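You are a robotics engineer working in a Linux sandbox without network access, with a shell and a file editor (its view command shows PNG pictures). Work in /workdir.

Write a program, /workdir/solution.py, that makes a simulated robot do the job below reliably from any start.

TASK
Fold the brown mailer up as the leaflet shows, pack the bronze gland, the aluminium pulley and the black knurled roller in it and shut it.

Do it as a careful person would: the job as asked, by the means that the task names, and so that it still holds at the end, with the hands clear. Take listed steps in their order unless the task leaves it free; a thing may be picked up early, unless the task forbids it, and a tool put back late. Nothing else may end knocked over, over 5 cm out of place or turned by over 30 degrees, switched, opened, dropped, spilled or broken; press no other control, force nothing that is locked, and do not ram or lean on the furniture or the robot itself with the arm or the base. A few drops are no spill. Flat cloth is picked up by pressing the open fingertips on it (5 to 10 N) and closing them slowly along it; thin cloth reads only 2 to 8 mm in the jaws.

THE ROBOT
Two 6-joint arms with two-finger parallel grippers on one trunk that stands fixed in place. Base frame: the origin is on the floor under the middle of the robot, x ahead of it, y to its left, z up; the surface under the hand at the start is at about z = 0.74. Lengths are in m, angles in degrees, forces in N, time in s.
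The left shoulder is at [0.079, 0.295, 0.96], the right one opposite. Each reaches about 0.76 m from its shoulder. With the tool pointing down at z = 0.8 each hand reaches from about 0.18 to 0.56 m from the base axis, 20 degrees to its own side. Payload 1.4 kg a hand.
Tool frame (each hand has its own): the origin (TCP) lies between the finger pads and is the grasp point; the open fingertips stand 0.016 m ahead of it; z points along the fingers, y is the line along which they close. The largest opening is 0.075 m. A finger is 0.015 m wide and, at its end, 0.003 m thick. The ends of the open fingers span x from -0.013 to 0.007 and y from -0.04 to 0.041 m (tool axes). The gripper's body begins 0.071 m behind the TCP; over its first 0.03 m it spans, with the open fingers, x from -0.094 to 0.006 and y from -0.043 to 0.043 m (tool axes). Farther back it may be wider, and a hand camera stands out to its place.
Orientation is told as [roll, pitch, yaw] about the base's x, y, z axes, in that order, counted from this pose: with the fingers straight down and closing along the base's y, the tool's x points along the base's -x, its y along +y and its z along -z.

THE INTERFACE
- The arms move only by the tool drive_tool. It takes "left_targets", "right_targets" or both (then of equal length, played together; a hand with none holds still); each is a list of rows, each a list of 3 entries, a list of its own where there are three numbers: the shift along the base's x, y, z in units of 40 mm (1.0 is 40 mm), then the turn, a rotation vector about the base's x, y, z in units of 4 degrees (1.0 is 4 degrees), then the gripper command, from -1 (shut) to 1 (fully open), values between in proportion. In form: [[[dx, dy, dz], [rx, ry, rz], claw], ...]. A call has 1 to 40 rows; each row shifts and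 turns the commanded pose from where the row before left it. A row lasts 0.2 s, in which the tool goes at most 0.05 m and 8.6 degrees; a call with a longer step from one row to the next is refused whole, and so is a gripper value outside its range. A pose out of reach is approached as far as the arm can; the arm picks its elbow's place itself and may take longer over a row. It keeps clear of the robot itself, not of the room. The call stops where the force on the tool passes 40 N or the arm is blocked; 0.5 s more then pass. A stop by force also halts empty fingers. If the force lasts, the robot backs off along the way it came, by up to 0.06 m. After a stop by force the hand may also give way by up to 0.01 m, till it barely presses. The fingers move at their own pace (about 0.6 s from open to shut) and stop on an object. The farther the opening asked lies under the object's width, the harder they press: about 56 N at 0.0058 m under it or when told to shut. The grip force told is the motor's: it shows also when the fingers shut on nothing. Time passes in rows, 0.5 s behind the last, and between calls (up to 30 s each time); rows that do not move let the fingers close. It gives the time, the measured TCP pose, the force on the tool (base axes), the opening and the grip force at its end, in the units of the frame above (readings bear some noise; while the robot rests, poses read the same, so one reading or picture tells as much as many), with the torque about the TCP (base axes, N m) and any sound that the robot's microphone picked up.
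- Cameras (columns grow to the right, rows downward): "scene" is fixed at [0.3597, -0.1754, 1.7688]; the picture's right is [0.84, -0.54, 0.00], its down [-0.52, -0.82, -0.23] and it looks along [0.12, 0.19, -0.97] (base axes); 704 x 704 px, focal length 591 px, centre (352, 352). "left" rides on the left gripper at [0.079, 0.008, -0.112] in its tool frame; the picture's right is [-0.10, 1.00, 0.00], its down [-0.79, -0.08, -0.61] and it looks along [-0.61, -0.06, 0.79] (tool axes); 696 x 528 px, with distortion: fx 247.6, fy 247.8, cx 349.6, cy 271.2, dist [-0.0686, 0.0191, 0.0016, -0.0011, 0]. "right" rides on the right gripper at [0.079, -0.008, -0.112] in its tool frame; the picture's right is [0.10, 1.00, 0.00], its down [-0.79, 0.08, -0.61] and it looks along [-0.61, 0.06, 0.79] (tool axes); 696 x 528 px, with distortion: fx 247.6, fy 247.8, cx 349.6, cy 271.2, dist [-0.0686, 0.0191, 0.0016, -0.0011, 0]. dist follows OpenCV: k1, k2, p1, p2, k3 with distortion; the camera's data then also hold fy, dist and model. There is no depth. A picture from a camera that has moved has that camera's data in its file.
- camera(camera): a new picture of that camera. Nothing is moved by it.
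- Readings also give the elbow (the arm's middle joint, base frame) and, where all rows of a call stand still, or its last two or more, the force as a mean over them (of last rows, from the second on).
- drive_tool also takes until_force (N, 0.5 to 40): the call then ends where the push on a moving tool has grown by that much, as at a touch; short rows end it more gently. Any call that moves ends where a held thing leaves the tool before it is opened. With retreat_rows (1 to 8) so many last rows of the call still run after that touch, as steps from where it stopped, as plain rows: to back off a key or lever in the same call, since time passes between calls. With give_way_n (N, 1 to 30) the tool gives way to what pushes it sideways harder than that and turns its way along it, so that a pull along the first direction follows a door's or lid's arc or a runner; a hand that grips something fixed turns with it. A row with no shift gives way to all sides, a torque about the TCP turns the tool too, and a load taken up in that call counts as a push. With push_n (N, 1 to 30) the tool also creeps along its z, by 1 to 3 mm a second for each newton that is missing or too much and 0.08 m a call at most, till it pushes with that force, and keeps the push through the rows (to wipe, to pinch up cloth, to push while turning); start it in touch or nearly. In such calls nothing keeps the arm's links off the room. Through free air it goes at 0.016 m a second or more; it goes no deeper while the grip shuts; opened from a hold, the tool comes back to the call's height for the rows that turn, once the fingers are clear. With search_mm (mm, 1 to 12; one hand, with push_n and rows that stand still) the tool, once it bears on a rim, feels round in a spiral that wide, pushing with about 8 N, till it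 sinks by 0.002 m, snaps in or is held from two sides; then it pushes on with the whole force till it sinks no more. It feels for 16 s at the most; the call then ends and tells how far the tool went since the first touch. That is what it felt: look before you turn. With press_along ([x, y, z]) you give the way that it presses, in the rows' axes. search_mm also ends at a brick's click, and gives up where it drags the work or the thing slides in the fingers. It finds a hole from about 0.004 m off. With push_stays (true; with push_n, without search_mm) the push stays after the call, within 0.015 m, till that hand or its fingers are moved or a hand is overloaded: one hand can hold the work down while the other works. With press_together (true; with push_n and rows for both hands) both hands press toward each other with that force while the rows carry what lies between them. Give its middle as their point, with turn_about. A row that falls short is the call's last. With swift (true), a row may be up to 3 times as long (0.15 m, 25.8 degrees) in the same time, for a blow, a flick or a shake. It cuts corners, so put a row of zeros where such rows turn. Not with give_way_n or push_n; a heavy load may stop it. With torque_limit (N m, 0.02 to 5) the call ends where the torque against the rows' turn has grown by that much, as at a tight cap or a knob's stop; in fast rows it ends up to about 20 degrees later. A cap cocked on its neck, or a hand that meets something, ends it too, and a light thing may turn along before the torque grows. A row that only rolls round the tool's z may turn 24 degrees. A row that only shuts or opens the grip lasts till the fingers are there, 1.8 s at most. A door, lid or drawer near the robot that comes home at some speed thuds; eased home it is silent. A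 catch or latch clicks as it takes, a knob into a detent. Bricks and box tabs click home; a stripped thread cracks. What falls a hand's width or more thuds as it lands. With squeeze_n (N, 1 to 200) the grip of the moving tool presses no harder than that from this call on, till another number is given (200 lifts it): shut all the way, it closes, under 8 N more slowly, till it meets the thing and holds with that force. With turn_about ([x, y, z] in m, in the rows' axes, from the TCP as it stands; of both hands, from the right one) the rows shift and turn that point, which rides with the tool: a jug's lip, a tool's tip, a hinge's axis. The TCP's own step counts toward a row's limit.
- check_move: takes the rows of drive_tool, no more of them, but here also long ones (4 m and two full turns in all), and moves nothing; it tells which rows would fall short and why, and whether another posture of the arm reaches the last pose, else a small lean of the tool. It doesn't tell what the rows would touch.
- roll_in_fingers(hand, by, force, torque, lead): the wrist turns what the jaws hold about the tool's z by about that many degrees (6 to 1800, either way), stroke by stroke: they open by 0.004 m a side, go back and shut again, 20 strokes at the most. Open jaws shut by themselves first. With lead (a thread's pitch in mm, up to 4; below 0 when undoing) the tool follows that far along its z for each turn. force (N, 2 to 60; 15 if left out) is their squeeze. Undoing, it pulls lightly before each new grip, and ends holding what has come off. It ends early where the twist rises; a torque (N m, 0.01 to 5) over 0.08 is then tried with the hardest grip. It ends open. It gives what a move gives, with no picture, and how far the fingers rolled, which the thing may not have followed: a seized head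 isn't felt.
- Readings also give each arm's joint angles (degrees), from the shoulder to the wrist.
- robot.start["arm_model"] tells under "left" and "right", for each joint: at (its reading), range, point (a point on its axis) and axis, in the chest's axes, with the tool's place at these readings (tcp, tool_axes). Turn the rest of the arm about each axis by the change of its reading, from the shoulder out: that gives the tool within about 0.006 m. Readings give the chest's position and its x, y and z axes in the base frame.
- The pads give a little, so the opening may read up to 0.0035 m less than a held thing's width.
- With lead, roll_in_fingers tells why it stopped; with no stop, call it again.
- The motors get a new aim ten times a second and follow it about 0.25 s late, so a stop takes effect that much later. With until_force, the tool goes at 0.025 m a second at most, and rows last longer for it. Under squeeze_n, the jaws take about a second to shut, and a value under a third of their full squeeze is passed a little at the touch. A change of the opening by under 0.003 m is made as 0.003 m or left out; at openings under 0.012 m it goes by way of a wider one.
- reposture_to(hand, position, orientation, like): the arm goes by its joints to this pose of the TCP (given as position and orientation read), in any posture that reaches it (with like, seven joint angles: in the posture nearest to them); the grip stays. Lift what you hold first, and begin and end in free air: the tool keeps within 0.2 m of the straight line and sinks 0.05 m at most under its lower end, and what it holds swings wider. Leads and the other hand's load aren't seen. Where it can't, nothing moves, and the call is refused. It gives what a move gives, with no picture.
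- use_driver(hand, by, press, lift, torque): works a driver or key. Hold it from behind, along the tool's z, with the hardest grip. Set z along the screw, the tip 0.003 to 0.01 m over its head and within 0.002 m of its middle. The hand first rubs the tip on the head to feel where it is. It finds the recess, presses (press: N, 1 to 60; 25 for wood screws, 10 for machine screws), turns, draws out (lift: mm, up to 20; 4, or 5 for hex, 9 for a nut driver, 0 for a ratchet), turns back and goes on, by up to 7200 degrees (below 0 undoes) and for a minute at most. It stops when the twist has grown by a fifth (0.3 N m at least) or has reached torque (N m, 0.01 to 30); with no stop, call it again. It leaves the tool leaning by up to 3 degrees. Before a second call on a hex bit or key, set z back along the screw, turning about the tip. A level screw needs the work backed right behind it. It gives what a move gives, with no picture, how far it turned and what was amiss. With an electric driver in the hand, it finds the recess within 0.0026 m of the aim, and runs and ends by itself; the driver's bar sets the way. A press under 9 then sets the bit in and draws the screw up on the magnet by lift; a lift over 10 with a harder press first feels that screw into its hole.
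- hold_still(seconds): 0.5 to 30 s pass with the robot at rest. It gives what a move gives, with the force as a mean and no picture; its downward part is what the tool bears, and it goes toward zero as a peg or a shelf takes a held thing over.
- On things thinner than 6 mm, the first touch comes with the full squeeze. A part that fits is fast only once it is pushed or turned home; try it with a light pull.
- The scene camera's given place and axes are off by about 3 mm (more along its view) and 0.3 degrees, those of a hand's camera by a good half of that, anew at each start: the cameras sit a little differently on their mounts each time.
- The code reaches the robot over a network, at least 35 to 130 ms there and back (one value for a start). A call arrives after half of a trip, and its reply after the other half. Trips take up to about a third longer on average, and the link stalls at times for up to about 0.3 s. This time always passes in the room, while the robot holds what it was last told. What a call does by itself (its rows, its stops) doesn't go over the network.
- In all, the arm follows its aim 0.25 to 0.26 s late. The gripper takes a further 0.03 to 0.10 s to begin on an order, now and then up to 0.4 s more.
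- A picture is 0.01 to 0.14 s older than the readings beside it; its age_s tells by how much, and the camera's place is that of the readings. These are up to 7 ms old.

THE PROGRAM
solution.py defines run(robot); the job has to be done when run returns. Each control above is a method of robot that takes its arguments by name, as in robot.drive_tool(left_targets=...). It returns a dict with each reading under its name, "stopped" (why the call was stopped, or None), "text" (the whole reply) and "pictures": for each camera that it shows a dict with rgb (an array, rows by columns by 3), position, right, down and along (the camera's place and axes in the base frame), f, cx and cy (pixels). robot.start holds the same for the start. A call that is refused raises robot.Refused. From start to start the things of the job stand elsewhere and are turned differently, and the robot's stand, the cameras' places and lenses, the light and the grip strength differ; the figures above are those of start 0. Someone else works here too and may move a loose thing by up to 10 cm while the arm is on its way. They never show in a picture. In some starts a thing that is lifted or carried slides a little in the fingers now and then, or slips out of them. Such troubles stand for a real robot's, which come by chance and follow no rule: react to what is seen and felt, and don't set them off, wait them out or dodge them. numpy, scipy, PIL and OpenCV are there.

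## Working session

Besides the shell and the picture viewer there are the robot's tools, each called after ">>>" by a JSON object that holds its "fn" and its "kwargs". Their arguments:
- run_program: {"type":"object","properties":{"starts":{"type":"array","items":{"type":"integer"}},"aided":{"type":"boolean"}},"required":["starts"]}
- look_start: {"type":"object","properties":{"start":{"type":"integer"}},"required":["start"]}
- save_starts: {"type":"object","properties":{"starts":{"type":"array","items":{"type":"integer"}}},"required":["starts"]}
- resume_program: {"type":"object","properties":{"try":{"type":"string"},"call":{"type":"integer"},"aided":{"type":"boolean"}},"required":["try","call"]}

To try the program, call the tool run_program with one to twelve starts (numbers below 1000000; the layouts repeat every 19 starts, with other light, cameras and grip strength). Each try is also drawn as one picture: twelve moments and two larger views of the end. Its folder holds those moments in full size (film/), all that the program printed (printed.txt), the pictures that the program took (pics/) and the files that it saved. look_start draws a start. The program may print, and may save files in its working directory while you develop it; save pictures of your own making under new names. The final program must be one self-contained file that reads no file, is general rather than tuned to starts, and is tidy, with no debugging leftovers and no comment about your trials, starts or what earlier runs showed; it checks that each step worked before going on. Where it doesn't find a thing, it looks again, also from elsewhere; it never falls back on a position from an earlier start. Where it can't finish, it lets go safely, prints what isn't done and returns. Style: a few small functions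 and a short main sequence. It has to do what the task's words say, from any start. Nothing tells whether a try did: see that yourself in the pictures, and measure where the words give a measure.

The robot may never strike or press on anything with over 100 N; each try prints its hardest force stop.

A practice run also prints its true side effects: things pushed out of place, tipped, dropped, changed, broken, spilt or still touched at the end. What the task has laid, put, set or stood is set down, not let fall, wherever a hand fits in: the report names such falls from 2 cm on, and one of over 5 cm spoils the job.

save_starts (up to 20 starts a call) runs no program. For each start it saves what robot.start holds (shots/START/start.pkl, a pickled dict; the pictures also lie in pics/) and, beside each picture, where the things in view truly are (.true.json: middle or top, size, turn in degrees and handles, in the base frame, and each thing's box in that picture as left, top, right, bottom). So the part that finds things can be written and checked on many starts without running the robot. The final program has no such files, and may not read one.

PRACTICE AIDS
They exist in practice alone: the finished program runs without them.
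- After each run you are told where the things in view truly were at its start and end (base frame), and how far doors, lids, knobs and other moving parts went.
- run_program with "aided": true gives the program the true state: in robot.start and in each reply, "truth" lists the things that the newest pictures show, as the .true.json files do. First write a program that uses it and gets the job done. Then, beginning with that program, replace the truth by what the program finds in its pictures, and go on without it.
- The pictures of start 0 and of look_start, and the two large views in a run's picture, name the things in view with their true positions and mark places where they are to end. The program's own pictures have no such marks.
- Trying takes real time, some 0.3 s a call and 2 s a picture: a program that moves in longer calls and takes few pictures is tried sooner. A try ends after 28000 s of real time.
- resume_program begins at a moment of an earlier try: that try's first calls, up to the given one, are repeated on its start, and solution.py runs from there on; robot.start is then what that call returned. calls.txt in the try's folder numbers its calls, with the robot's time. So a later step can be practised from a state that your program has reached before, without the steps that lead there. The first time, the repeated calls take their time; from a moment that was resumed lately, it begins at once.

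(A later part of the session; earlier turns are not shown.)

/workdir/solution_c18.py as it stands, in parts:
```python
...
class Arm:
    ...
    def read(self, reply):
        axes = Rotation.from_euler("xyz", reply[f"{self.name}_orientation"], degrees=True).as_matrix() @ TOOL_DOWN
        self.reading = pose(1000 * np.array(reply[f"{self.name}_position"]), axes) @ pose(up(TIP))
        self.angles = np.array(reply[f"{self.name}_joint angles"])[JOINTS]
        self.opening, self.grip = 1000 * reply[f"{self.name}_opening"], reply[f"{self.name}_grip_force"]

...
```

View /workdir/v/a.png

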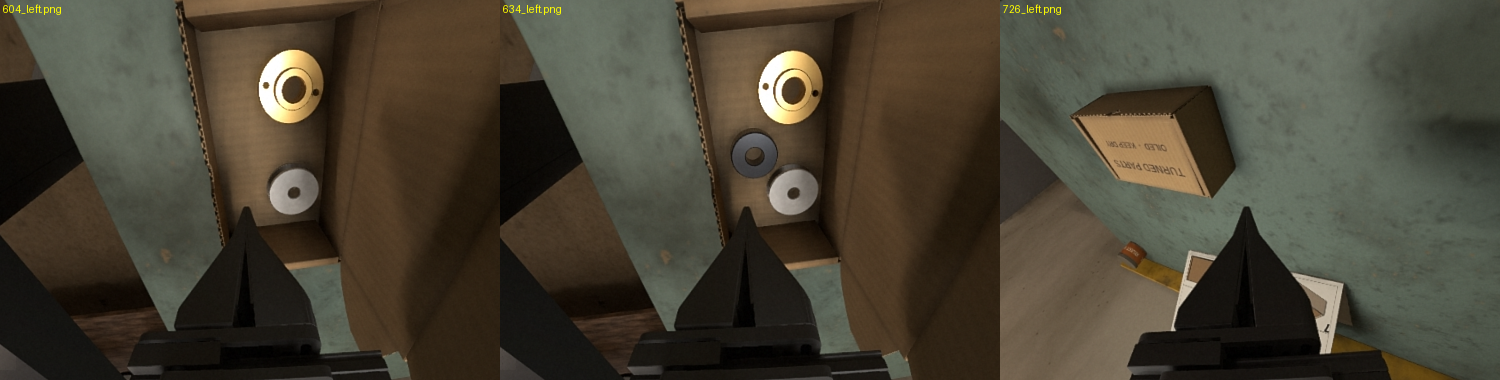

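>>> {"fn": "run_program", "kwargs": {"starts": [412,413,414,415,416,417,418]}}

```text
start 412: the program ran to its end; ended at 951 s after 670 calls; force stops 0; side effects: none; picture: runs/127_start412/film.png
truly, at the start (base frame, m): brown mailer middle [0.302, 0.059, 0.741], turned -103.0 degrees; bronze gland middle [0.531, 0.331, 0.748], turned 159.0 degrees; brown mailer inside top [0.306, 0.058, 0.743], turned -103.0 degrees; aluminium pulley middle [0.428, 0.36, 0.748], turned 155.0 degrees; black knurled roller middle [0.456, -0.191, 0.748], turned -172.0 degrees; brown mailer right outer wall middle [0.273, -0.069, 0.741], turned to -0.0 degrees (shut 90.0, open 0.0); brown mailer right front ear middle [0.192, -0.038, 0.741], turned to -0.0 degrees (shut 90.0, open 0.0); brown mailer right wall top middle [0.265, -0.105, 0.741], turned to 0.0 degrees (shut 90.0, open 0.0); brown mailer front wall middle [0.217, 0.078, 0.741], turned to 0.0 degrees (shut 90.0, open 0.0); brown mailer right back ear middle [0.36, -0.076, 0.741], turned to 0.0 degrees (shut 90.0, open 0.0); brown mailer back wall middle [0.387, 0.04, 0.741], turned to -0.0 degrees (shut 90.0, open 0.0); brown mailer right inner wall middle [0.257, -0.14, 0.741], turned to 0.0 degrees (shut 90.0, open 0.0); brown mailer left inner wall middle [0.347, 0.258, 0.741], turned to 0.0 degrees (shut 90.0, open 0.0); brown mailer left wall top middle [0.339, 0.223, 0.741], turned to 0.0 degrees (shut 90.0, open 0.0); brown mailer left outer wall middle [0.331, 0.187, 0.741], turned to -0.0 degrees (shut 90.0, open 0.0); brown mailer left front ear middle [0.245, 0.194, 0.741], turned to -0.0 degrees (shut 90.0, open 0.0)
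truly, at the end (base frame, m): brown mailer middle [0.42, -0.001, 0.741], turned -91.0 degrees; brown mailer left wall top middle [0.422, 0.094, 0.808], turned to 83.4 degrees (shut 90.0, open 0.0); brown mailer right wall top middle [0.418, -0.096, 0.808], turned to 89.7 degrees (shut 90.0, open 0.0); brown mailer left outer wall middle [0.422, 0.097, 0.775], turned to 89.6 degrees (shut 90.0, open 0.0); brown mailer right outer wall middle [0.418, -0.1, 0.775], turned to 89.6 degrees (shut 90.0, open 0.0); brown mailer left inner wall middle [0.422, 0.09, 0.776], turned to 96.0 degrees (shut 90.0, open 0.0); brown mailer left lid wing middle [0.423, 0.083, 0.781], turned to 97.4 degrees (shut 90.0, open 0.0); brown mailer right inner wall middle [0.418, -0.092, 0.775], turned to 89.7 degrees (shut 90.0, open 0.0); brown mailer right lid wing middle [0.42, -0.087, 0.781], turned to 93.4 degrees (shut 90.0, open 0.0); brown mailer lid middle [0.42, -0.001, 0.805], turned to 91.4 degrees (shut 90.0, open 0.0); brown mailer front wall middle [0.366, 0.0, 0.774], turned to 89.2 degrees (shut 90.0, open 0.0); brown mailer tuck flap middle [0.369, 0.0, 0.773], turned to 88.2 degrees (shut 90.0, open 0.0); brown mailer back wall middle [0.473, -0.002, 0.775], turned to 91.1 degrees (shut 90.0, open 0.0); leaflet middle [0.778, 0.083, 0.873], turned -103.0 degrees
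truly, parts that move: brown mailer right outer wall turns from 90 (shut) to 0 (open) degrees: -0 at the start, -0 to 90.5 on the way, 89.6 at the end; brown mailer right front ear turns from 90 (shut) to 0 (open) degrees: -0 at the start, -14.1 to 159.3 on the way, 89.5 at the end; brown mailer right wall top turns from 90 (shut) to 0 (open) degrees: 0 at the start, -0.3 to 98.6 on the way, 89.7 at the end; brown mailer front wall turns from 90 (shut) to 0 (open) degrees: 0 at the start, 0 to 141.7 on the way, 89.2 at the end; brown mailer right back ear turns from 90 (shut) to 0 (open) degrees: 0 at the start, -75.6 to 170.6 on the way, 89.5 at the end; brown mailer back wall turns from 90 (shut) to 0 (open) degrees: -0 at the start, -0 to 161.5 on the way, 91.1 at the end; brown mailer right inner wall turns from 90 (shut) to 0 (open) degrees: 0 at the start, 0 to 110.2 on the way, 89.7 at the end; brown mailer left inner wall turns from 90 (shut) to 0 (open) degrees: 0 at the start, 0 to 111.1 on the way, 96 at the end
The mailer is folded, packed and shut.

start 413: the program ran to its end; ended at 977 s after 664 calls; force stops 0; side effects: none; picture: runs/127_start413/film.png
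truly, at the start (base frame, m): brown mailer middle [0.471, -0.088, 0.741], turned -27.0 degrees; bronze gland middle [0.36, 0.215, 0.748], turned -3.0 degrees; brown mailer inside top [0.473, -0.085, 0.743], turned -27.0 degrees; aluminium pulley middle [0.474, 0.243, 0.748], turned 28.0 degrees; black knurled roller middle [0.498, -0.361, 0.748], turned -62.0 degrees; brown mailer left front ear middle [0.326, -0.11, 0.741], turned to -0.0 degrees (shut 90.0, open 0.0); brown mailer front wall middle [0.432, -0.166, 0.741], turned to 0.0 degrees (shut 90.0, open 0.0); brown mailer left back ear middle [0.405, 0.042, 0.741], turned to 0.0 degrees (shut 90.0, open 0.0); brown mailer left inner wall middle [0.29, 0.005, 0.741], turned to 0.0 degrees (shut 90.0, open 0.0); brown mailer left wall top middle [0.322, -0.012, 0.741], turned to 0.0 degrees (shut 90.0, open 0.0); brown mailer left outer wall middle [0.354, -0.028, 0.741], turned to -0.0 degrees (shut 90.0, open 0.0); brown mailer left lid wing middle [0.451, 0.116, 0.741], turned to 0.0 degrees (shut 90.0, open 0.0); brown mailer right front ear middle [0.538, -0.219, 0.741], turned to -0.0 degrees (shut 90.0, open 0.0); brown mailer back wall middle [0.511, -0.011, 0.741], turned to -0.0 degrees (shut 90.0, open 0.0); brown mailer lid middle [0.55, 0.065, 0.741], turned to -0.0 degrees (shut 90.0, open 0.0); brown mailer right outer wall middle [0.588, -0.148, 0.741], turned to -0.0 degrees (shut 90.0, open 0.0)
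truly, at the end (base frame, m): brown mailer middle [0.415, 0.0, 0.741], turned -88.0 degrees; brown mailer right wall top middle [0.418, -0.095, 0.808], turned to 89.3 degrees (shut 90.0, open 0.0); brown mailer left wall top middle [0.412, 0.095, 0.808], turned to 84.3 degrees (shut 90.0, open 0.0); brown mailer right outer wall middle [0.418, -0.098, 0.775], turned to 89.6 degrees (shut 90.0, open 0.0); brown mailer left outer wall middle [0.412, 0.099, 0.775], turned to 89.6 degrees (shut 90.0, open 0.0); brown mailer right inner wall middle [0.418, -0.091, 0.775], turned to 90.1 degrees (shut 90.0, open 0.0); brown mailer right lid wing middle [0.419, -0.085, 0.781], turned to 94.7 degrees (shut 90.0, open 0.0); brown mailer left inner wall middle [0.412, 0.091, 0.776], turned to 95.0 degrees (shut 90.0, open 0.0); brown mailer left lid wing middle [0.414, 0.085, 0.781], turned to 95.3 degrees (shut 90.0, open 0.0); brown mailer lid middle [0.415, 0.0, 0.805], turned to 91.4 degrees (shut 90.0, open 0.0); brown mailer front wall middle [0.361, -0.002, 0.774], turned to 89.2 degrees (shut 90.0, open 0.0); brown mailer tuck flap middle [0.364, -0.002, 0.773], turned to 88.2 degrees (shut 90.0, open 0.0); brown mailer back wall middle [0.468, 0.002, 0.775], turned to 91.1 degrees (shut 90.0, open 0.0)
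truly, parts that move: brown mailer left front ear turns from 90 (shut) to 0 (open) degrees: -0 at the start, -11.4 to 164.2 on the way, 89.5 at the end; brown mailer front wall turns from 90 (shut) to 0 (open) degrees: 0 at the start, 0 to 140.4 on the way, 89.2 at the end; brown mailer left back ear turns from 90 (shut) to 0 (open) degrees: 0 at the start, -68.4 to 172 on the way, 89.5 at the end; brown mailer left inner wall turns from 90 (shut) to 0 (open) degrees: 0 at the start, 0 to 110.7 on the way, 95 at the end; brown mailer left wall top turns from 90 (shut) to 0 (open) degrees: 0 at the start, 0 to 98.4 on the way, 84.3 at the end; brown mailer left outer wall turns from 90 (shut) to 0 (open) degrees: -0 at the start, -0 to 90.5 on the way, 89.6 at the end; brown mailer left lid wing turns from 90 (shut) to 0 (open) degrees: 0 at the start, -1.2 to 172 on the way, 95.3 at the end; brown mailer right front ear turns from 90 (shut) to 0 (open) degrees: -0 at the start, -11.4 to 161.9 on the way, 89.5 at the end
The mailer is folded, packed and shut.

start 414: the program ran to its end; ended at 963 s after 695 calls; force stops 0; side effects: none; picture: runs/127_start414/film.png
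truly, at the start (base frame, m): brown mailer middle [0.548, 0.084, 0.741], turned 131.0 degrees; bronze gland middle [0.367, 0.161, 0.748], turned 56.0 degrees; brown mailer inside top [0.545, 0.082, 0.743], turned 131.0 degrees; aluminium pulley middle [0.529, 0.38, 0.748], turned 117.0 degrees; black knurled roller middle [0.431, -0.221, 0.748], turned 32.0 degrees; brown mailer tuck flap middle [0.356, -0.082, 0.741], turned to -0.0 degrees (shut 90.0, open 0.0); brown mailer right lid wing middle [0.345, 0.056, 0.741], turned to 0.0 degrees (shut 90.0, open 0.0); brown mailer right back ear middle [0.406, 0.118, 0.741], turned to 0.0 degrees (shut 90.0, open 0.0); brown mailer lid middle [0.418, -0.028, 0.741], turned to -0.0 degrees (shut 90.0, open 0.0); brown mailer right inner wall middle [0.416, 0.239, 0.741], turned to 0.0 degrees (shut 90.0, open 0.0); brown mailer right wall top middle [0.439, 0.211, 0.741], turned to 0.0 degrees (shut 90.0, open 0.0); brown mailer right outer wall middle [0.463, 0.184, 0.741], turned to -0.0 degrees (shut 90.0, open 0.0); brown mailer left lid wing middle [0.49, -0.113, 0.741], turned to 0.0 degrees (shut 90.0, open 0.0); brown mailer back wall middle [0.482, 0.027, 0.741], turned to -0.0 degrees (shut 90.0, open 0.0); brown mailer right front ear middle [0.536, 0.23, 0.741], turned to -0.0 degrees (shut 90.0, open 0.0); brown mailer left back ear middle [0.561, -0.062, 0.741], turned to 0.0 degrees (shut 90.0, open 0.0)
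truly, at the end (base frame, m): brown mailer right wall top middle [0.414, -0.097, 0.808], turned to 84.0 degrees (shut 90.0, open 0.0); brown mailer left wall top middle [0.416, 0.093, 0.808], turned to 89.9 degrees (shut 90.0, open 0.0); brown mailer right outer wall middle [0.414, -0.101, 0.775], turned to 89.6 degrees (shut 90.0, open 0.0); brown mailer right inner wall middle [0.414, -0.094, 0.776], turned to 95.6 degrees (shut 90.0, open 0.0); brown mailer right lid wing middle [0.415, -0.088, 0.781], turned to 91.9 degrees (shut 90.0, open 0.0); brown mailer left outer wall middle [0.416, 0.096, 0.775], turned to 89.6 degrees (shut 90.0, open 0.0); brown mailer left inner wall middle [0.416, 0.089, 0.775], turned to 89.4 degrees (shut 90.0, open 0.0); brown mailer left lid wing middle [0.417, 0.083, 0.781], turned to 93.9 degrees (shut 90.0, open 0.0); brown mailer lid middle [0.415, -0.002, 0.805], turned to 91.4 degrees (shut 90.0, open 0.0); brown mailer front wall middle [0.36, -0.002, 0.774], turned to 89.2 degrees (shut 90.0, open 0.0); brown mailer tuck flap middle [0.363, -0.002, 0.773], turned to 88.2 degrees (shut 90.0, open 0.0); brown mailer back wall middle [0.468, -0.003, 0.775], turned to 91.1 degrees (shut 90.0, open 0.0)
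truly, parts that move: brown mailer tuck flap turns from 90 (shut) to 0 (open) degrees: -0 at the start, -0 to 130.1 on the way, 88.2 at the end; brown mailer right lid wing turns from 90 (shut) to 0 (open) degrees: 0 at the start, 0 to 172 on the way, 91.9 at the end; brown mailer right back ear turns from 90 (shut) to 0 (open) degrees: 0 at the start, -70.4 to 168.5 on the way, 89.5 at the end; brown mailer lid turns from 90 (shut) to 0 (open) degrees: -0 at the start, -5.3 to 91.4 on the way, 91.4 at the end; brown mailer right inner wall turns from 90 (shut) to 0 (open) degrees: 0 at the start, 0 to 112 on the way, 95.6 at the end; brown mailer right wall top turns from 90 (shut) to 0 (open) degrees: 0 at the start, -0.3 to 98.7 on the way, 84 at the end; brown mailer right outer wall turns from 90 (shut) to 0 (open) degrees: -0 at the start, -0 to 90.5 on the way, 89.6 at the end; brown mailer left lid wing turns from 90 (shut) to 0 (open) degrees: 0 at the start, -1.3 to 172 on the way, 93.9 at the end
The mailer is folded, packed and shut.

start 415: the program ran to its end; ended at 904 s after 647 calls; force stops 0; side effects: none; picture: runs/127_start415/film.png
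truly, at the start (base frame, m): brown mailer middle [0.313, 0.054, 0.741], turned -97.0 degrees; bronze gland middle [0.54, 0.201, 0.748], turned 119.0 degrees; brown mailer inside top [0.317, 0.054, 0.743], turned -97.0 degrees; aluminium pulley middle [0.314, 0.379, 0.748], turned 23.0 degrees; black knurled roller middle [0.449, -0.222, 0.748], turned 167.0 degrees; brown mailer right outer wall middle [0.297, -0.076, 0.741], turned to -0.0 degrees (shut 90.0, open 0.0); brown mailer right front ear middle [0.213, -0.053, 0.741], turned to -0.0 degrees (shut 90.0, open 0.0); brown mailer right wall top middle [0.292, -0.112, 0.741], turned to 0.0 degrees (shut 90.0, open 0.0); brown mailer left front ear middle [0.243, 0.183, 0.741], turned to -0.0 degrees (shut 90.0, open 0.0); brown mailer left outer wall middle [0.329, 0.185, 0.741], turned to -0.0 degrees (shut 90.0, open 0.0); brown mailer left wall top middle [0.334, 0.221, 0.741], turned to 0.0 degrees (shut 90.0, open 0.0); brown mailer right inner wall middle [0.288, -0.148, 0.741], turned to 0.0 degrees (shut 90.0, open 0.0); brown mailer left inner wall middle [0.338, 0.256, 0.741], turned to 0.0 degrees (shut 90.0, open 0.0); brown mailer front wall middle [0.227, 0.065, 0.741], turned to 0.0 degrees (shut 90.0, open 0.0); brown mailer right back ear middle [0.383, -0.074, 0.741], turned to 0.0 degrees (shut 90.0, open 0.0); brown mailer left back ear middle [0.413, 0.161, 0.741], turned to 0.0 degrees (shut 90.0, open 0.0)
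truly, at the end (base frame, m): brown mailer left wall top middle [0.399, 0.1, 0.808], turned to 82.7 degrees (shut 90.0, open 0.0); brown mailer right wall top middle [0.403, -0.091, 0.808], turned to 87.6 degrees (shut 90.0, open 0.0); brown mailer left outer wall middle [0.399, 0.103, 0.775], turned to 89.6 degrees (shut 90.0, open 0.0); brown mailer left inner wall middle [0.399, 0.096, 0.776], turned to 96.6 degrees (shut 90.0, open 0.0); brown mailer left lid wing middle [0.4, 0.091, 0.781], turned to 90.9 degrees (shut 90.0, open 0.0); brown mailer right outer wall middle [0.403, -0.094, 0.775], turned to 89.6 degrees (shut 90.0, open 0.0); brown mailer right inner wall middle [0.403, -0.087, 0.775], turned to 91.8 degrees (shut 90.0, open 0.0); brown mailer right lid wing middle [0.404, -0.08, 0.781], turned to 95.3 degrees (shut 90.0, open 0.0); brown mailer lid middle [0.401, 0.004, 0.805], turned to 91.4 degrees (shut 90.0, open 0.0); brown mailer front wall middle [0.346, 0.003, 0.774], turned to 89.2 degrees (shut 90.0, open 0.0); brown mailer tuck flap middle [0.349, 0.003, 0.773], turned to 88.2 degrees (shut 90.0, open 0.0); brown mailer back wall middle [0.454, 0.006, 0.775], turned to 91.1 degrees (shut 90.0, open 0.0); leaflet middle [0.729, 0.094, 0.873], turned -80.0 degrees
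truly, parts that move: brown mailer right outer wall turns from 90 (shut) to 0 (open) degrees: -0 at the start, -0 to 90.5 on the way, 89.6 at the end; brown mailer right front ear turns from 90 (shut) to 0 (open) degrees: -0 at the start, -13.6 to 165.1 on the way, 89.5 at the end; brown mailer right wall top turns from 90 (shut) to 0 (open) degrees: 0 at the start, -0.3 to 98.5 on the way, 87.6 at the end; brown mailer left front ear turns from 90 (shut) to 0 (open) degrees: -0 at the start, -13.6 to 164.1 on the way, 89.5 at the end; brown mailer left outer wall turns from 90 (shut) to 0 (open) degrees: -0 at the start, -0 to 90.5 on the way, 89.6 at the end; brown mailer left wall top turns from 90 (shut) to 0 (open) degrees: 0 at the start, 0 to 98.4 on the way, 82.7 at the end; brown mailer right inner wall turns from 90 (shut) to 0 (open) degrees: 0 at the start, 0 to 110.9 on the way, 91.8 at the end; brown mailer left inner wall turns from 90 (shut) to 0 (open) degrees: 0 at the start, 0 to 110.5 on the way, 96.6 at the end
The mailer is folded, packed and shut.

start 416: the program ran to its end; ended at 940 s after 663 calls; force stops 0; side effects: none; picture: runs/127_start416/film.png
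truly, at the start (base frame, m): brown mailer middle [0.396, 0.111, 0.741], turned -131.0 degrees; bronze gland middle [0.441, 0.463, 0.748], turned 0.0 degrees; brown mailer inside top [0.399, 0.109, 0.743], turned -131.0 degrees; aluminium pulley middle [0.311, 0.43, 0.748], turned -69.0 degrees; black knurled roller middle [0.507, -0.155, 0.748], turned -138.0 degrees; brown mailer right wall top middle [0.286, -0.015, 0.741], turned to 0.0 degrees (shut 90.0, open 0.0); brown mailer right inner wall middle [0.263, -0.043, 0.741], turned to 0.0 degrees (shut 90.0, open 0.0); brown mailer right outer wall middle [0.31, 0.012, 0.741], turned to -0.0 degrees (shut 90.0, open 0.0); brown mailer right front ear middle [0.254, 0.078, 0.741], turned to -0.0 degrees (shut 90.0, open 0.0); brown mailer right back ear middle [0.383, -0.034, 0.741], turned to 0.0 degrees (shut 90.0, open 0.0); brown mailer right lid wing middle [0.454, -0.086, 0.741], turned to 0.0 degrees (shut 90.0, open 0.0); brown mailer front wall middle [0.331, 0.168, 0.741], turned to 0.0 degrees (shut 90.0, open 0.0); brown mailer back wall middle [0.462, 0.054, 0.741], turned to -0.0 degrees (shut 90.0, open 0.0); brown mailer left front ear middle [0.409, 0.257, 0.741], turned to -0.0 degrees (shut 90.0, open 0.0); brown mailer lid middle [0.527, -0.001, 0.741], turned to -0.0 degrees (shut 90.0, open 0.0); brown mailer left outer wall middle [0.482, 0.211, 0.741], turned to -0.0 degrees (shut 90.0, open 0.0)
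truly, at the end (base frame, m): brown mailer left wall top middle [0.414, 0.099, 0.808], turned to 88.5 degrees (shut 90.0, open 0.0); brown mailer right wall top middle [0.41, -0.092, 0.808], turned to 89.9 degrees (shut 90.0, open 0.0); brown mailer left outer wall middle [0.414, 0.102, 0.775], turned to 89.6 degrees (shut 90.0, open 0.0); brown mailer left inner wall middle [0.413, 0.095, 0.775], turned to 90.8 degrees (shut 90.0, open 0.0); brown mailer left lid wing middle [0.415, 0.088, 0.781], turned to 95.2 degrees (shut 90.0, open 0.0); brown mailer right outer wall middle [0.41, -0.095, 0.775], turned to 89.6 degrees (shut 90.0, open 0.0); brown mailer right inner wall middle [0.41, -0.088, 0.775], turned to 89.4 degrees (shut 90.0, open 0.0); brown mailer right lid wing middle [0.411, -0.082, 0.781], turned to 93.0 degrees (shut 90.0, open 0.0); brown mailer lid middle [0.412, 0.003, 0.805], turned to 91.4 degrees (shut 90.0, open 0.0); brown mailer front wall middle [0.357, 0.004, 0.774], turned to 89.2 degrees (shut 90.0, open 0.0); brown mailer tuck flap middle [0.36, 0.004, 0.773], turned to 88.2 degrees (shut 90.0, open 0.0); brown mailer back wall middle [0.465, 0.002, 0.775], turned to 91.1 degrees (shut 90.0, open 0.0)
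truly, parts that move: brown mailer right wall top turns from 90 (shut) to 0 (open) degrees: 0 at the start, -0.3 to 98.8 on the way, 89.9 at the end; brown mailer right inner wall turns from 90 (shut) to 0 (open) degrees: 0 at the start, 0 to 110.9 on the way, 89.4 at the end; brown mailer right outer wall turns from 90 (shut) to 0 (open) degrees: -0 at the start, -0 to 90.5 on the way, 89.6 at the end; brown mailer right front ear turns from 90 (shut) to 0 (open) degrees: -0 at the start, -10 to 162.8 on the way, 89.5 at the end; brown mailer right back ear turns from 90 (shut) to 0 (open) degrees: 0 at the start, -69.8 to 169 on the way, 89.5 at the end; brown mailer right lid wing turns from 90 (shut) to 0 (open) degrees: 0 at the start, 0 to 172 on the way, 93 at the end; brown mailer front wall turns from 90 (shut) to 0 (open) degrees: 0 at the start, 0 to 139.8 on the way, 89.2 at the end; brown mailer back wall turns from 90 (shut) to 0 (open) degrees: -0 at the start, -0 to 159.8 on the way, 91.1 at the end
The mailer is folded, packed and shut.

start 417: the program ran to its end; ended at 929 s after 671 calls; force stops 0; side effects: none; picture: runs/127_start417/film.png
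truly, at the start (base frame, m): brown mailer middle [0.282, 0.126, 0.741], turned -102.0 degrees; bronze gland middle [0.497, 0.301, 0.748], turned -161.0 degrees; brown mailer inside top [0.286, 0.125, 0.743], turned -102.0 degrees; aluminium pulley middle [0.447, 0.465, 0.748], turned -178.0 degrees; black knurled roller middle [0.455, -0.144, 0.748], turned -60.0 degrees; brown mailer right outer wall middle [0.254, -0.002, 0.741], turned to -0.0 degrees (shut 90.0, open 0.0); brown mailer right wall top middle [0.246, -0.038, 0.741], turned to 0.0 degrees (shut 90.0, open 0.0); brown mailer right back ear middle [0.34, -0.008, 0.741], turned to 0.0 degrees (shut 90.0, open 0.0); brown mailer right inner wall middle [0.238, -0.073, 0.741], turned to 0.0 degrees (shut 90.0, open 0.0); brown mailer right front ear middle [0.173, 0.029, 0.741], turned to -0.0 degrees (shut 90.0, open 0.0); brown mailer left inner wall middle [0.326, 0.325, 0.741], turned to 0.0 degrees (shut 90.0, open 0.0); brown mailer left wall top middle [0.318, 0.29, 0.741], turned to 0.0 degrees (shut 90.0, open 0.0); brown mailer back wall middle [0.367, 0.108, 0.741], turned to -0.0 degrees (shut 90.0, open 0.0); brown mailer right lid wing middle [0.427, -0.02, 0.741], turned to 0.0 degrees (shut 90.0, open 0.0); brown mailer left outer wall middle [0.31, 0.255, 0.741], turned to -0.0 degrees (shut 90.0, open 0.0); brown mailer front wall middle [0.197, 0.145, 0.741], turned to -0.0 degrees (shut 90.0, open 0.0)
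truly, at the end (base frame, m): brown mailer middle [0.407, 0.001, 0.741], turned -89.0 degrees; brown mailer right wall top middle [0.408, -0.095, 0.808], turned to 89.5 degrees (shut 90.0, open 0.0); brown mailer left wall top middle [0.406, 0.096, 0.808], turned to 85.0 degrees (shut 90.0, open 0.0); brown mailer left outer wall middle [0.406, 0.099, 0.775], turned to 89.6 degrees (shut 90.0, open 0.0); brown mailer right outer wall middle [0.408, -0.098, 0.775], turned to 89.6 degrees (shut 90.0, open 0.0); brown mailer left inner wall middle [0.406, 0.092, 0.776], turned to 94.3 degrees (shut 90.0, open 0.0); brown mailer right inner wall middle [0.408, -0.091, 0.775], turned to 89.9 degrees (shut 90.0, open 0.0); brown mailer left lid wing middle [0.407, 0.086, 0.781], turned to 94.2 degrees (shut 90.0, open 0.0); brown mailer right lid wing middle [0.409, -0.083, 0.781], turned to 98.2 degrees (shut 90.0, open 0.0); brown mailer lid middle [0.407, 0.001, 0.805], turned to 91.4 degrees (shut 90.0, open 0.0); brown mailer front wall middle [0.352, 0.0, 0.774], turned to 89.2 degrees (shut 90.0, open 0.0); brown mailer tuck flap middle [0.355, 0.0, 0.773], turned to 88.2 degrees (shut 90.0, open 0.0); brown mailer back wall middle [0.46, 0.001, 0.775], turned to 91.1 degrees (shut 90.0, open 0.0)
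truly, parts that move: brown mailer right outer wall turns from 90 (shut) to 0 (open) degrees: -0 at the start, -0 to 90.5 on the way, 89.6 at the end; brown mailer right wall top turns from 90 (shut) to 0 (open) degrees: 0 at the start, -0.3 to 98.7 on the way, 89.5 at the end; brown mailer right back ear turns from 90 (shut) to 0 (open) degrees: 0 at the start, -40.4 to 168.5 on the way, 89.5 at the end; brown mailer right inner wall turns from 90 (shut) to 0 (open) degrees: 0 at the start, 0 to 111.3 on the way, 89.9 at the end; brown mailer right front ear turns from 90 (shut) to 0 (open) degrees: -0 at the start, -6.7 to 164.7 on the way, 89.5 at the end; brown mailer left inner wall turns from 90 (shut) to 0 (open) degrees: 0 at the start, 0 to 110.9 on the way, 94.3 at the end; brown mailer left wall top turns from 90 (shut) to 0 (open) degrees: 0 at the start, 0 to 98.9 on the way, 85 at the end; brown mailer back wall turns from 90 (shut) to 0 (open) degrees: -0 at the start, -0 to 151.3 on the way, 91.1 at the end
The mailer is folded, packed and shut.

start 418: the program ran to its end; ended at 994 s after 681 calls; force stops 0; side effects: none; picture: runs/127_start418/film.png
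truly, at the start (base frame, m): brown mailer middle [0.438, 0.074, 0.741], turned -60.0 degrees; bronze gland middle [0.469, 0.304, 0.748], turned 146.0 degrees; brown mailer inside top [0.442, 0.076, 0.743], turned -60.0 degrees; aluminium pulley middle [0.77, 0.261, 0.748], turned 176.0 degrees; black knurled roller middle [0.632, -0.307, 0.748], turned 83.0 degrees; brown mailer right front ear middle [0.423, -0.071, 0.741], turned to -0.0 degrees (shut 90.0, open 0.0); brown mailer front wall middle [0.363, 0.031, 0.741], turned to 0.0 degrees (shut 90.0, open 0.0); brown mailer left inner wall middle [0.336, 0.251, 0.741], turned to 0.0 degrees (shut 90.0, open 0.0); brown mailer left wall top middle [0.354, 0.22, 0.741], turned to 0.0 degrees (shut 90.0, open 0.0); brown mailer left outer wall middle [0.372, 0.188, 0.741], turned to -0.0 degrees (shut 90.0, open 0.0); brown mailer left front ear middle [0.305, 0.134, 0.741], turned to -0.0 degrees (shut 90.0, open 0.0); brown mailer left back ear middle [0.453, 0.22, 0.741], turned to 0.0 degrees (shut 90.0, open 0.0); brown mailer right outer wall middle [0.504, -0.04, 0.741], turned to -0.0 degrees (shut 90.0, open 0.0); brown mailer right wall top middle [0.522, -0.071, 0.741], turned to 0.0 degrees (shut 90.0, open 0.0); brown mailer right inner wall middle [0.54, -0.102, 0.741], turned to 0.0 degrees (shut 90.0, open 0.0); brown mailer left lid wing middle [0.532, 0.257, 0.741], turned to 0.0 degrees (shut 90.0, open 0.0)
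truly, at the end (base frame, m): brown mailer middle [0.404, -0.005, 0.741], turned -82.0 degrees; brown mailer right wall top middle [0.416, -0.099, 0.808], turned to 87.3 degrees (shut 90.0, open 0.0); brown mailer left wall top middle [0.391, 0.09, 0.808], turned to 89.9 degrees (shut 90.0, open 0.0); brown mailer right outer wall middle [0.417, -0.102, 0.775], turned to 89.6 degrees (shut 90.0, open 0.0); brown mailer left outer wall middle [0.391, 0.093, 0.775], turned to 89.6 degrees (shut 90.0, open 0.0); brown mailer right inner wall middle [0.416, -0.095, 0.775], turned to 92.0 degrees (shut 90.0, open 0.0); brown mailer right lid wing middle [0.416, -0.088, 0.781], turned to 96.0 degrees (shut 90.0, open 0.0); brown mailer left inner wall middle [0.392, 0.086, 0.775], turned to 89.5 degrees (shut 90.0, open 0.0); brown mailer left lid wing middle [0.394, 0.076, 0.781], turned to 103.1 degrees (shut 90.0, open 0.0); brown mailer lid middle [0.404, -0.005, 0.805], turned to 91.4 degrees (shut 90.0, open 0.0); brown mailer front wall middle [0.35, -0.012, 0.774], turned to 89.2 degrees (shut 90.0, open 0.0); brown mailer tuck flap middle [0.353, -0.011, 0.773], turned to 88.2 degrees (shut 90.0, open 0.0); brown mailer back wall middle [0.457, 0.002, 0.775], turned to 91.1 degrees (shut 90.0, open 0.0)
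truly, parts that move: brown mailer right front ear turns from 90 (shut) to 0 (open) degrees: -0 at the start, -11.5 to 170 on the way, 89.5 at the end; brown mailer front wall turns from 90 (shut) to 0 (open) degrees: 0 at the start, 0 to 140.5 on the way, 89.2 at the end; brown mailer left inner wall turns from 90 (shut) to 0 (open) degrees: 0 at the start, 0 to 111 on the way, 89.5 at the end; brown mailer left wall top turns from 90 (shut) to 0 (open) degrees: 0 at the start, 0 to 98.9 on the way, 89.9 at the end; brown mailer left outer wall turns from 90 (shut) to 0 (open) degrees: -0 at the start, -0 to 90.5 on the way, 89.6 at the end; brown mailer left front ear turns from 90 (shut) to 0 (open) degrees: -0 at the start, -11.5 to 165 on the way, 89.7 at the end; brown mailer left back ear turns from 90 (shut) to 0 (open) degrees: 0 at the start, -71.8 to 171.8 on the way, 89.7 at the end; brown mailer right outer wall turns from 90 (shut) to 0 (open) degrees: -0 at the start, -0 to 90.5 on the way, 89.6 at the end
The mailer is folded, packed and shut.
```

```bash
cd /workdir && cmp solution.py runs/127_start418/solution.py && cmp solution.py solution_c18.py && echo "solution.py is the tried file" && python3 inbox2.py 127 && python3 - <<'E'
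import glob
for d in sorted(glob.glob('runs/12[67]_start*')):
    L=[l.split() for l in open(d+'/calls.txt')]; out=[]; n=0
    for l in L:
        if l[3]=='drive_tool': n+=1
        elif l[3]=='camera' and n: out.append(n); n=0
    print(d[-3:],' '.join(map(str,out[10:21])),'...',' '.join(map(str,out[-27:])))
E
```

```text
solution.py is the tried file
400 1 10 1 12 1 12 1 1 4 4 14 ... 3 7 3 1 22 9 1 22 1 17 9 1 16 6 1 16 5 9 5 8 5 3 2 2 7 8 3
401 1 9 1 10 1 12 1 1 4 4 4 ... 11 4 3 7 3 1 22 8 1 23 1 18 9 1 15 7 1 16 7 9 5 8 5 3 6 8 3
402 1 1 10 1 9 1 11 1 1 4 4 ... 11 4 3 7 3 1 22 7 1 24 1 16 10 1 17 8 1 17 5 9 5 8 5 3 6 9 3
403 1 9 1 11 1 1 4 4 4 16 14 ... 3 7 3 1 23 10 1 22 1 17 10 1 17 8 1 16 4 9 5 8 5 3 2 2 7 8 3
404 1 10 1 10 1 10 1 1 4 14 13 ... 11 4 3 7 3 1 25 7 1 24 1 17 7 1 17 7 1 18 4 9 5 8 5 3 6 8 3
405 1 10 1 12 1 10 1 1 4 4 4 ... 11 4 3 6 3 1 31 8 1 22 1 19 8 1 15 9 1 17 4 9 5 8 5 3 7 8 3
406 1 11 1 11 1 1 4 4 4 14 14 ... 11 4 3 7 3 1 31 8 1 22 1 18 8 1 15 9 1 16 5 9 5 8 5 3 7 8 3
407 1 10 1 7 1 10 1 10 1 1 4 ... 1 23 8 1 52 1 17 10 1 19 1 3 3 1 17 7 1 18 5 11 5 8 5 3 7 8 3
408 1 9 1 11 1 10 1 1 4 4 4 ... 11 4 3 6 3 1 33 8 1 24 1 17 9 1 14 7 1 17 6 9 5 8 5 3 6 8 3
409 1 9 1 10 1 10 1 1 4 4 14 ... 4 3 6 3 1 24 10 1 34 1 17 8 1 17 7 1 1 19 5 9 5 8 5 3 6 8 3
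410 1 10 1 11 1 11 1 1 4 4 16 ... 11 4 3 7 3 1 24 8 1 22 1 17 9 1 17 6 1 18 6 9 5 8 5 3 6 8 3
411 1 10 1 9 1 10 1 1 4 4 4 ... 22 1 7 1 10 1 16 1 10 1 3 14 1 8 1 3 17 1 7 9 5 8 5 3 6 8 3
412 1 9 1 9 1 12 1 1 4 4 4 ... 3 7 3 1 22 8 1 24 1 19 10 1 17 8 1 19 6 9 5 8 5 3 2 2 6 8 3
413 1 11 1 12 1 9 1 1 4 4 15 ... 11 4 3 9 3 1 23 8 1 33 1 17 10 1 19 9 1 16 6 9 5 8 5 3 7 8 3
414 1 10 1 1 10 1 9 1 12 1 1 ... 11 4 3 7 3 1 34 7 1 22 1 17 8 1 15 6 1 19 5 9 5 8 5 3 7 8 3
415 1 12 1 10 1 10 1 1 4 4 4 ... 4 3 2 8 3 1 24 7 1 23 1 16 9 1 19 6 1 19 4 9 5 8 5 3 6 8 3
416 1 11 1 10 1 1 10 1 1 4 4 ... 3 1 22 8 1 24 1 17 1 10 1 16 1 9 1 3 18 1 7 9 5 8 5 3 6 8 3
417 1 1 12 1 9 1 1 4 4 4 16 ... 3 1 40 9 1 22 1 19 8 1 1 1 16 6 1 16 6 9 5 8 5 3 2 2 6 8 3
418 1 6 1 11 1 5 9 1 10 1 1 ... 3 6 3 1 26 10 1 24 1 19 9 1 16 7 1 17 6 9 5 8 6 3 2 2 6 8 3
```

View /workdir/v/a.png

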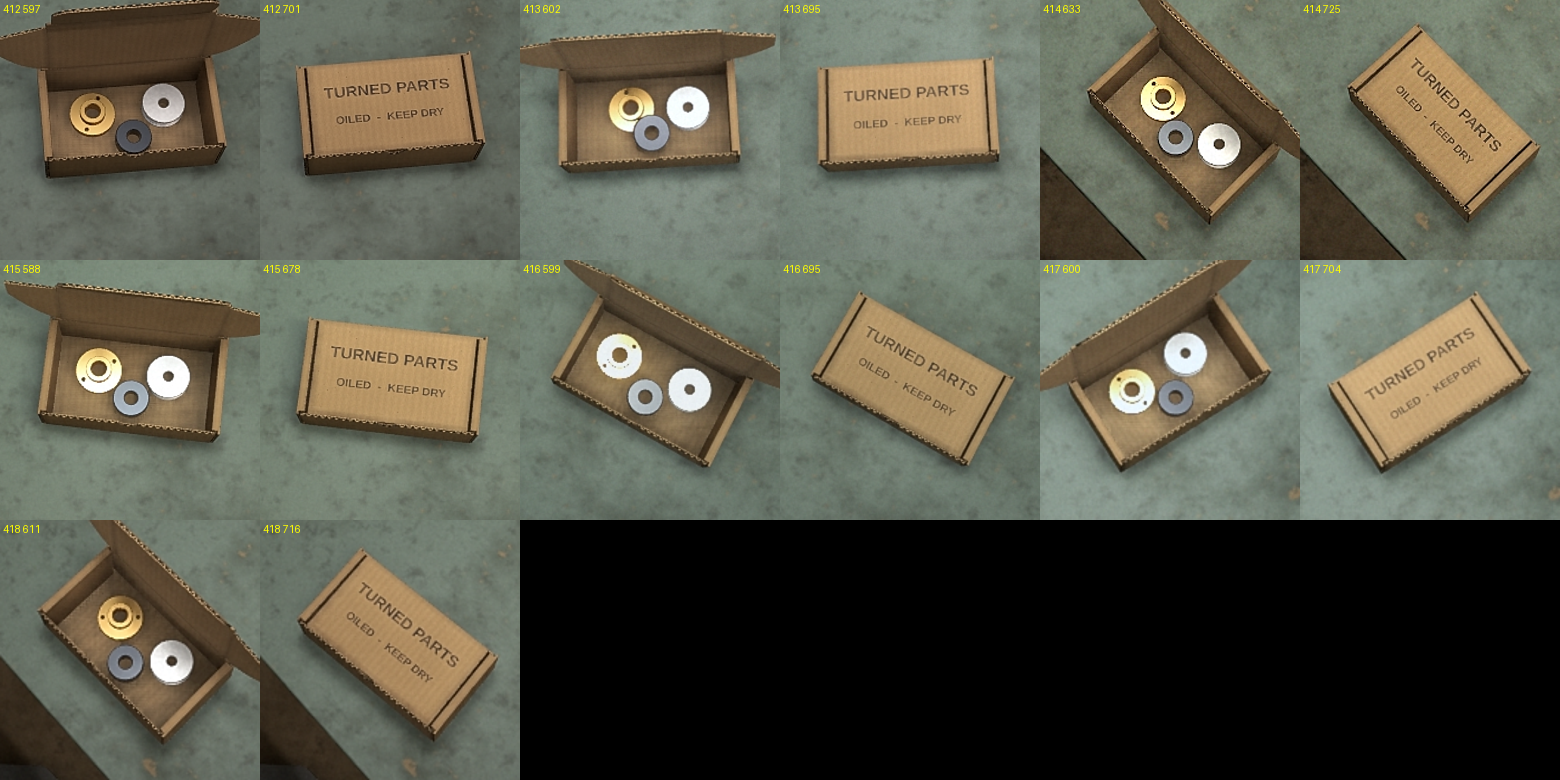

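```bash
cd /workdir && cmp solution.py solution_c18.py && echo same && wc -l solution.py && python3 -c "import ast;ast.parse(open('solution.py').read());print('parses')" && grep -nE "open\(|np\.load|imread|imwrite|pickle|truth|savez" solution.py | head; echo ---; grep -nE "^(import|from) " solution.py; echo ---; tail -n 45 solution.py
```

```text
same
1802 solution.py
parses
---
7:import re
8:from collections import namedtuple
9:from contextlib import suppress
11:import cv2
12:import numpy as np
13:from numpy import interp
14:from scipy import ndimage
15:from scipy.optimize import least_squares
16:from scipy.spatial import ConvexHull
17:from scipy.spatial.transform import Rotation
---
            stand_by(rig)


def attempt(rig, step, *arguments, tries=3):
    """Do a step; after a failure let go, look anew and try again. Returns what went wrong in the end, if anything."""
    trouble = None
    for _ in range(tries):
        try:
            if trouble and rig.views:
                rig.look({name: rig.mailer[name] for name in CREASES}, 4, drift=16)
            step(rig, *arguments)
            return None
        except Failed as failure:
            trouble = failure
        let_go(rig)
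    return trouble


STEPS = [
    ("find the mailer", find_blank),
    ("measure the arms", calibrate),
    *[(f"put the {part.name} aside", park, part) for part in PARTS],
    ("turn the mailer", slide_sideways),
    ("lift the flap", lift_flap),
    ("raise the back wall", raise_back),
    ("fold the front wall", fold_front),
    ("turn the mailer back", carry),
    ("fold the back wall", fold_back),
    *[(f"fold the {SIDES[side]} ears", fold_ears, side) for side in (LEFT, RIGHT)],
    *[(f"roll in the {SIDES[side]} wall", close_side, side) for side in (RIGHT, LEFT)],
    *[(f"pack the {part.name}", pack, part) for part in PARTS],
    ("fold the flap and the wings", fold_lid_parts),
    ("set the wings square", square_wings),
    ("shut the lid", shut),
]


def run(robot):
    rig = Rig(robot)
    for number, (_, step, *arguments) in enumerate(STEPS):
        trouble = attempt(rig, step, *arguments)
        if trouble:
            print(f"Stopped because {trouble}. Not done:", "; ".join(name for name, *_ in STEPS[number:]))
            return
    print("The mailer is folded, packed and shut.")
```

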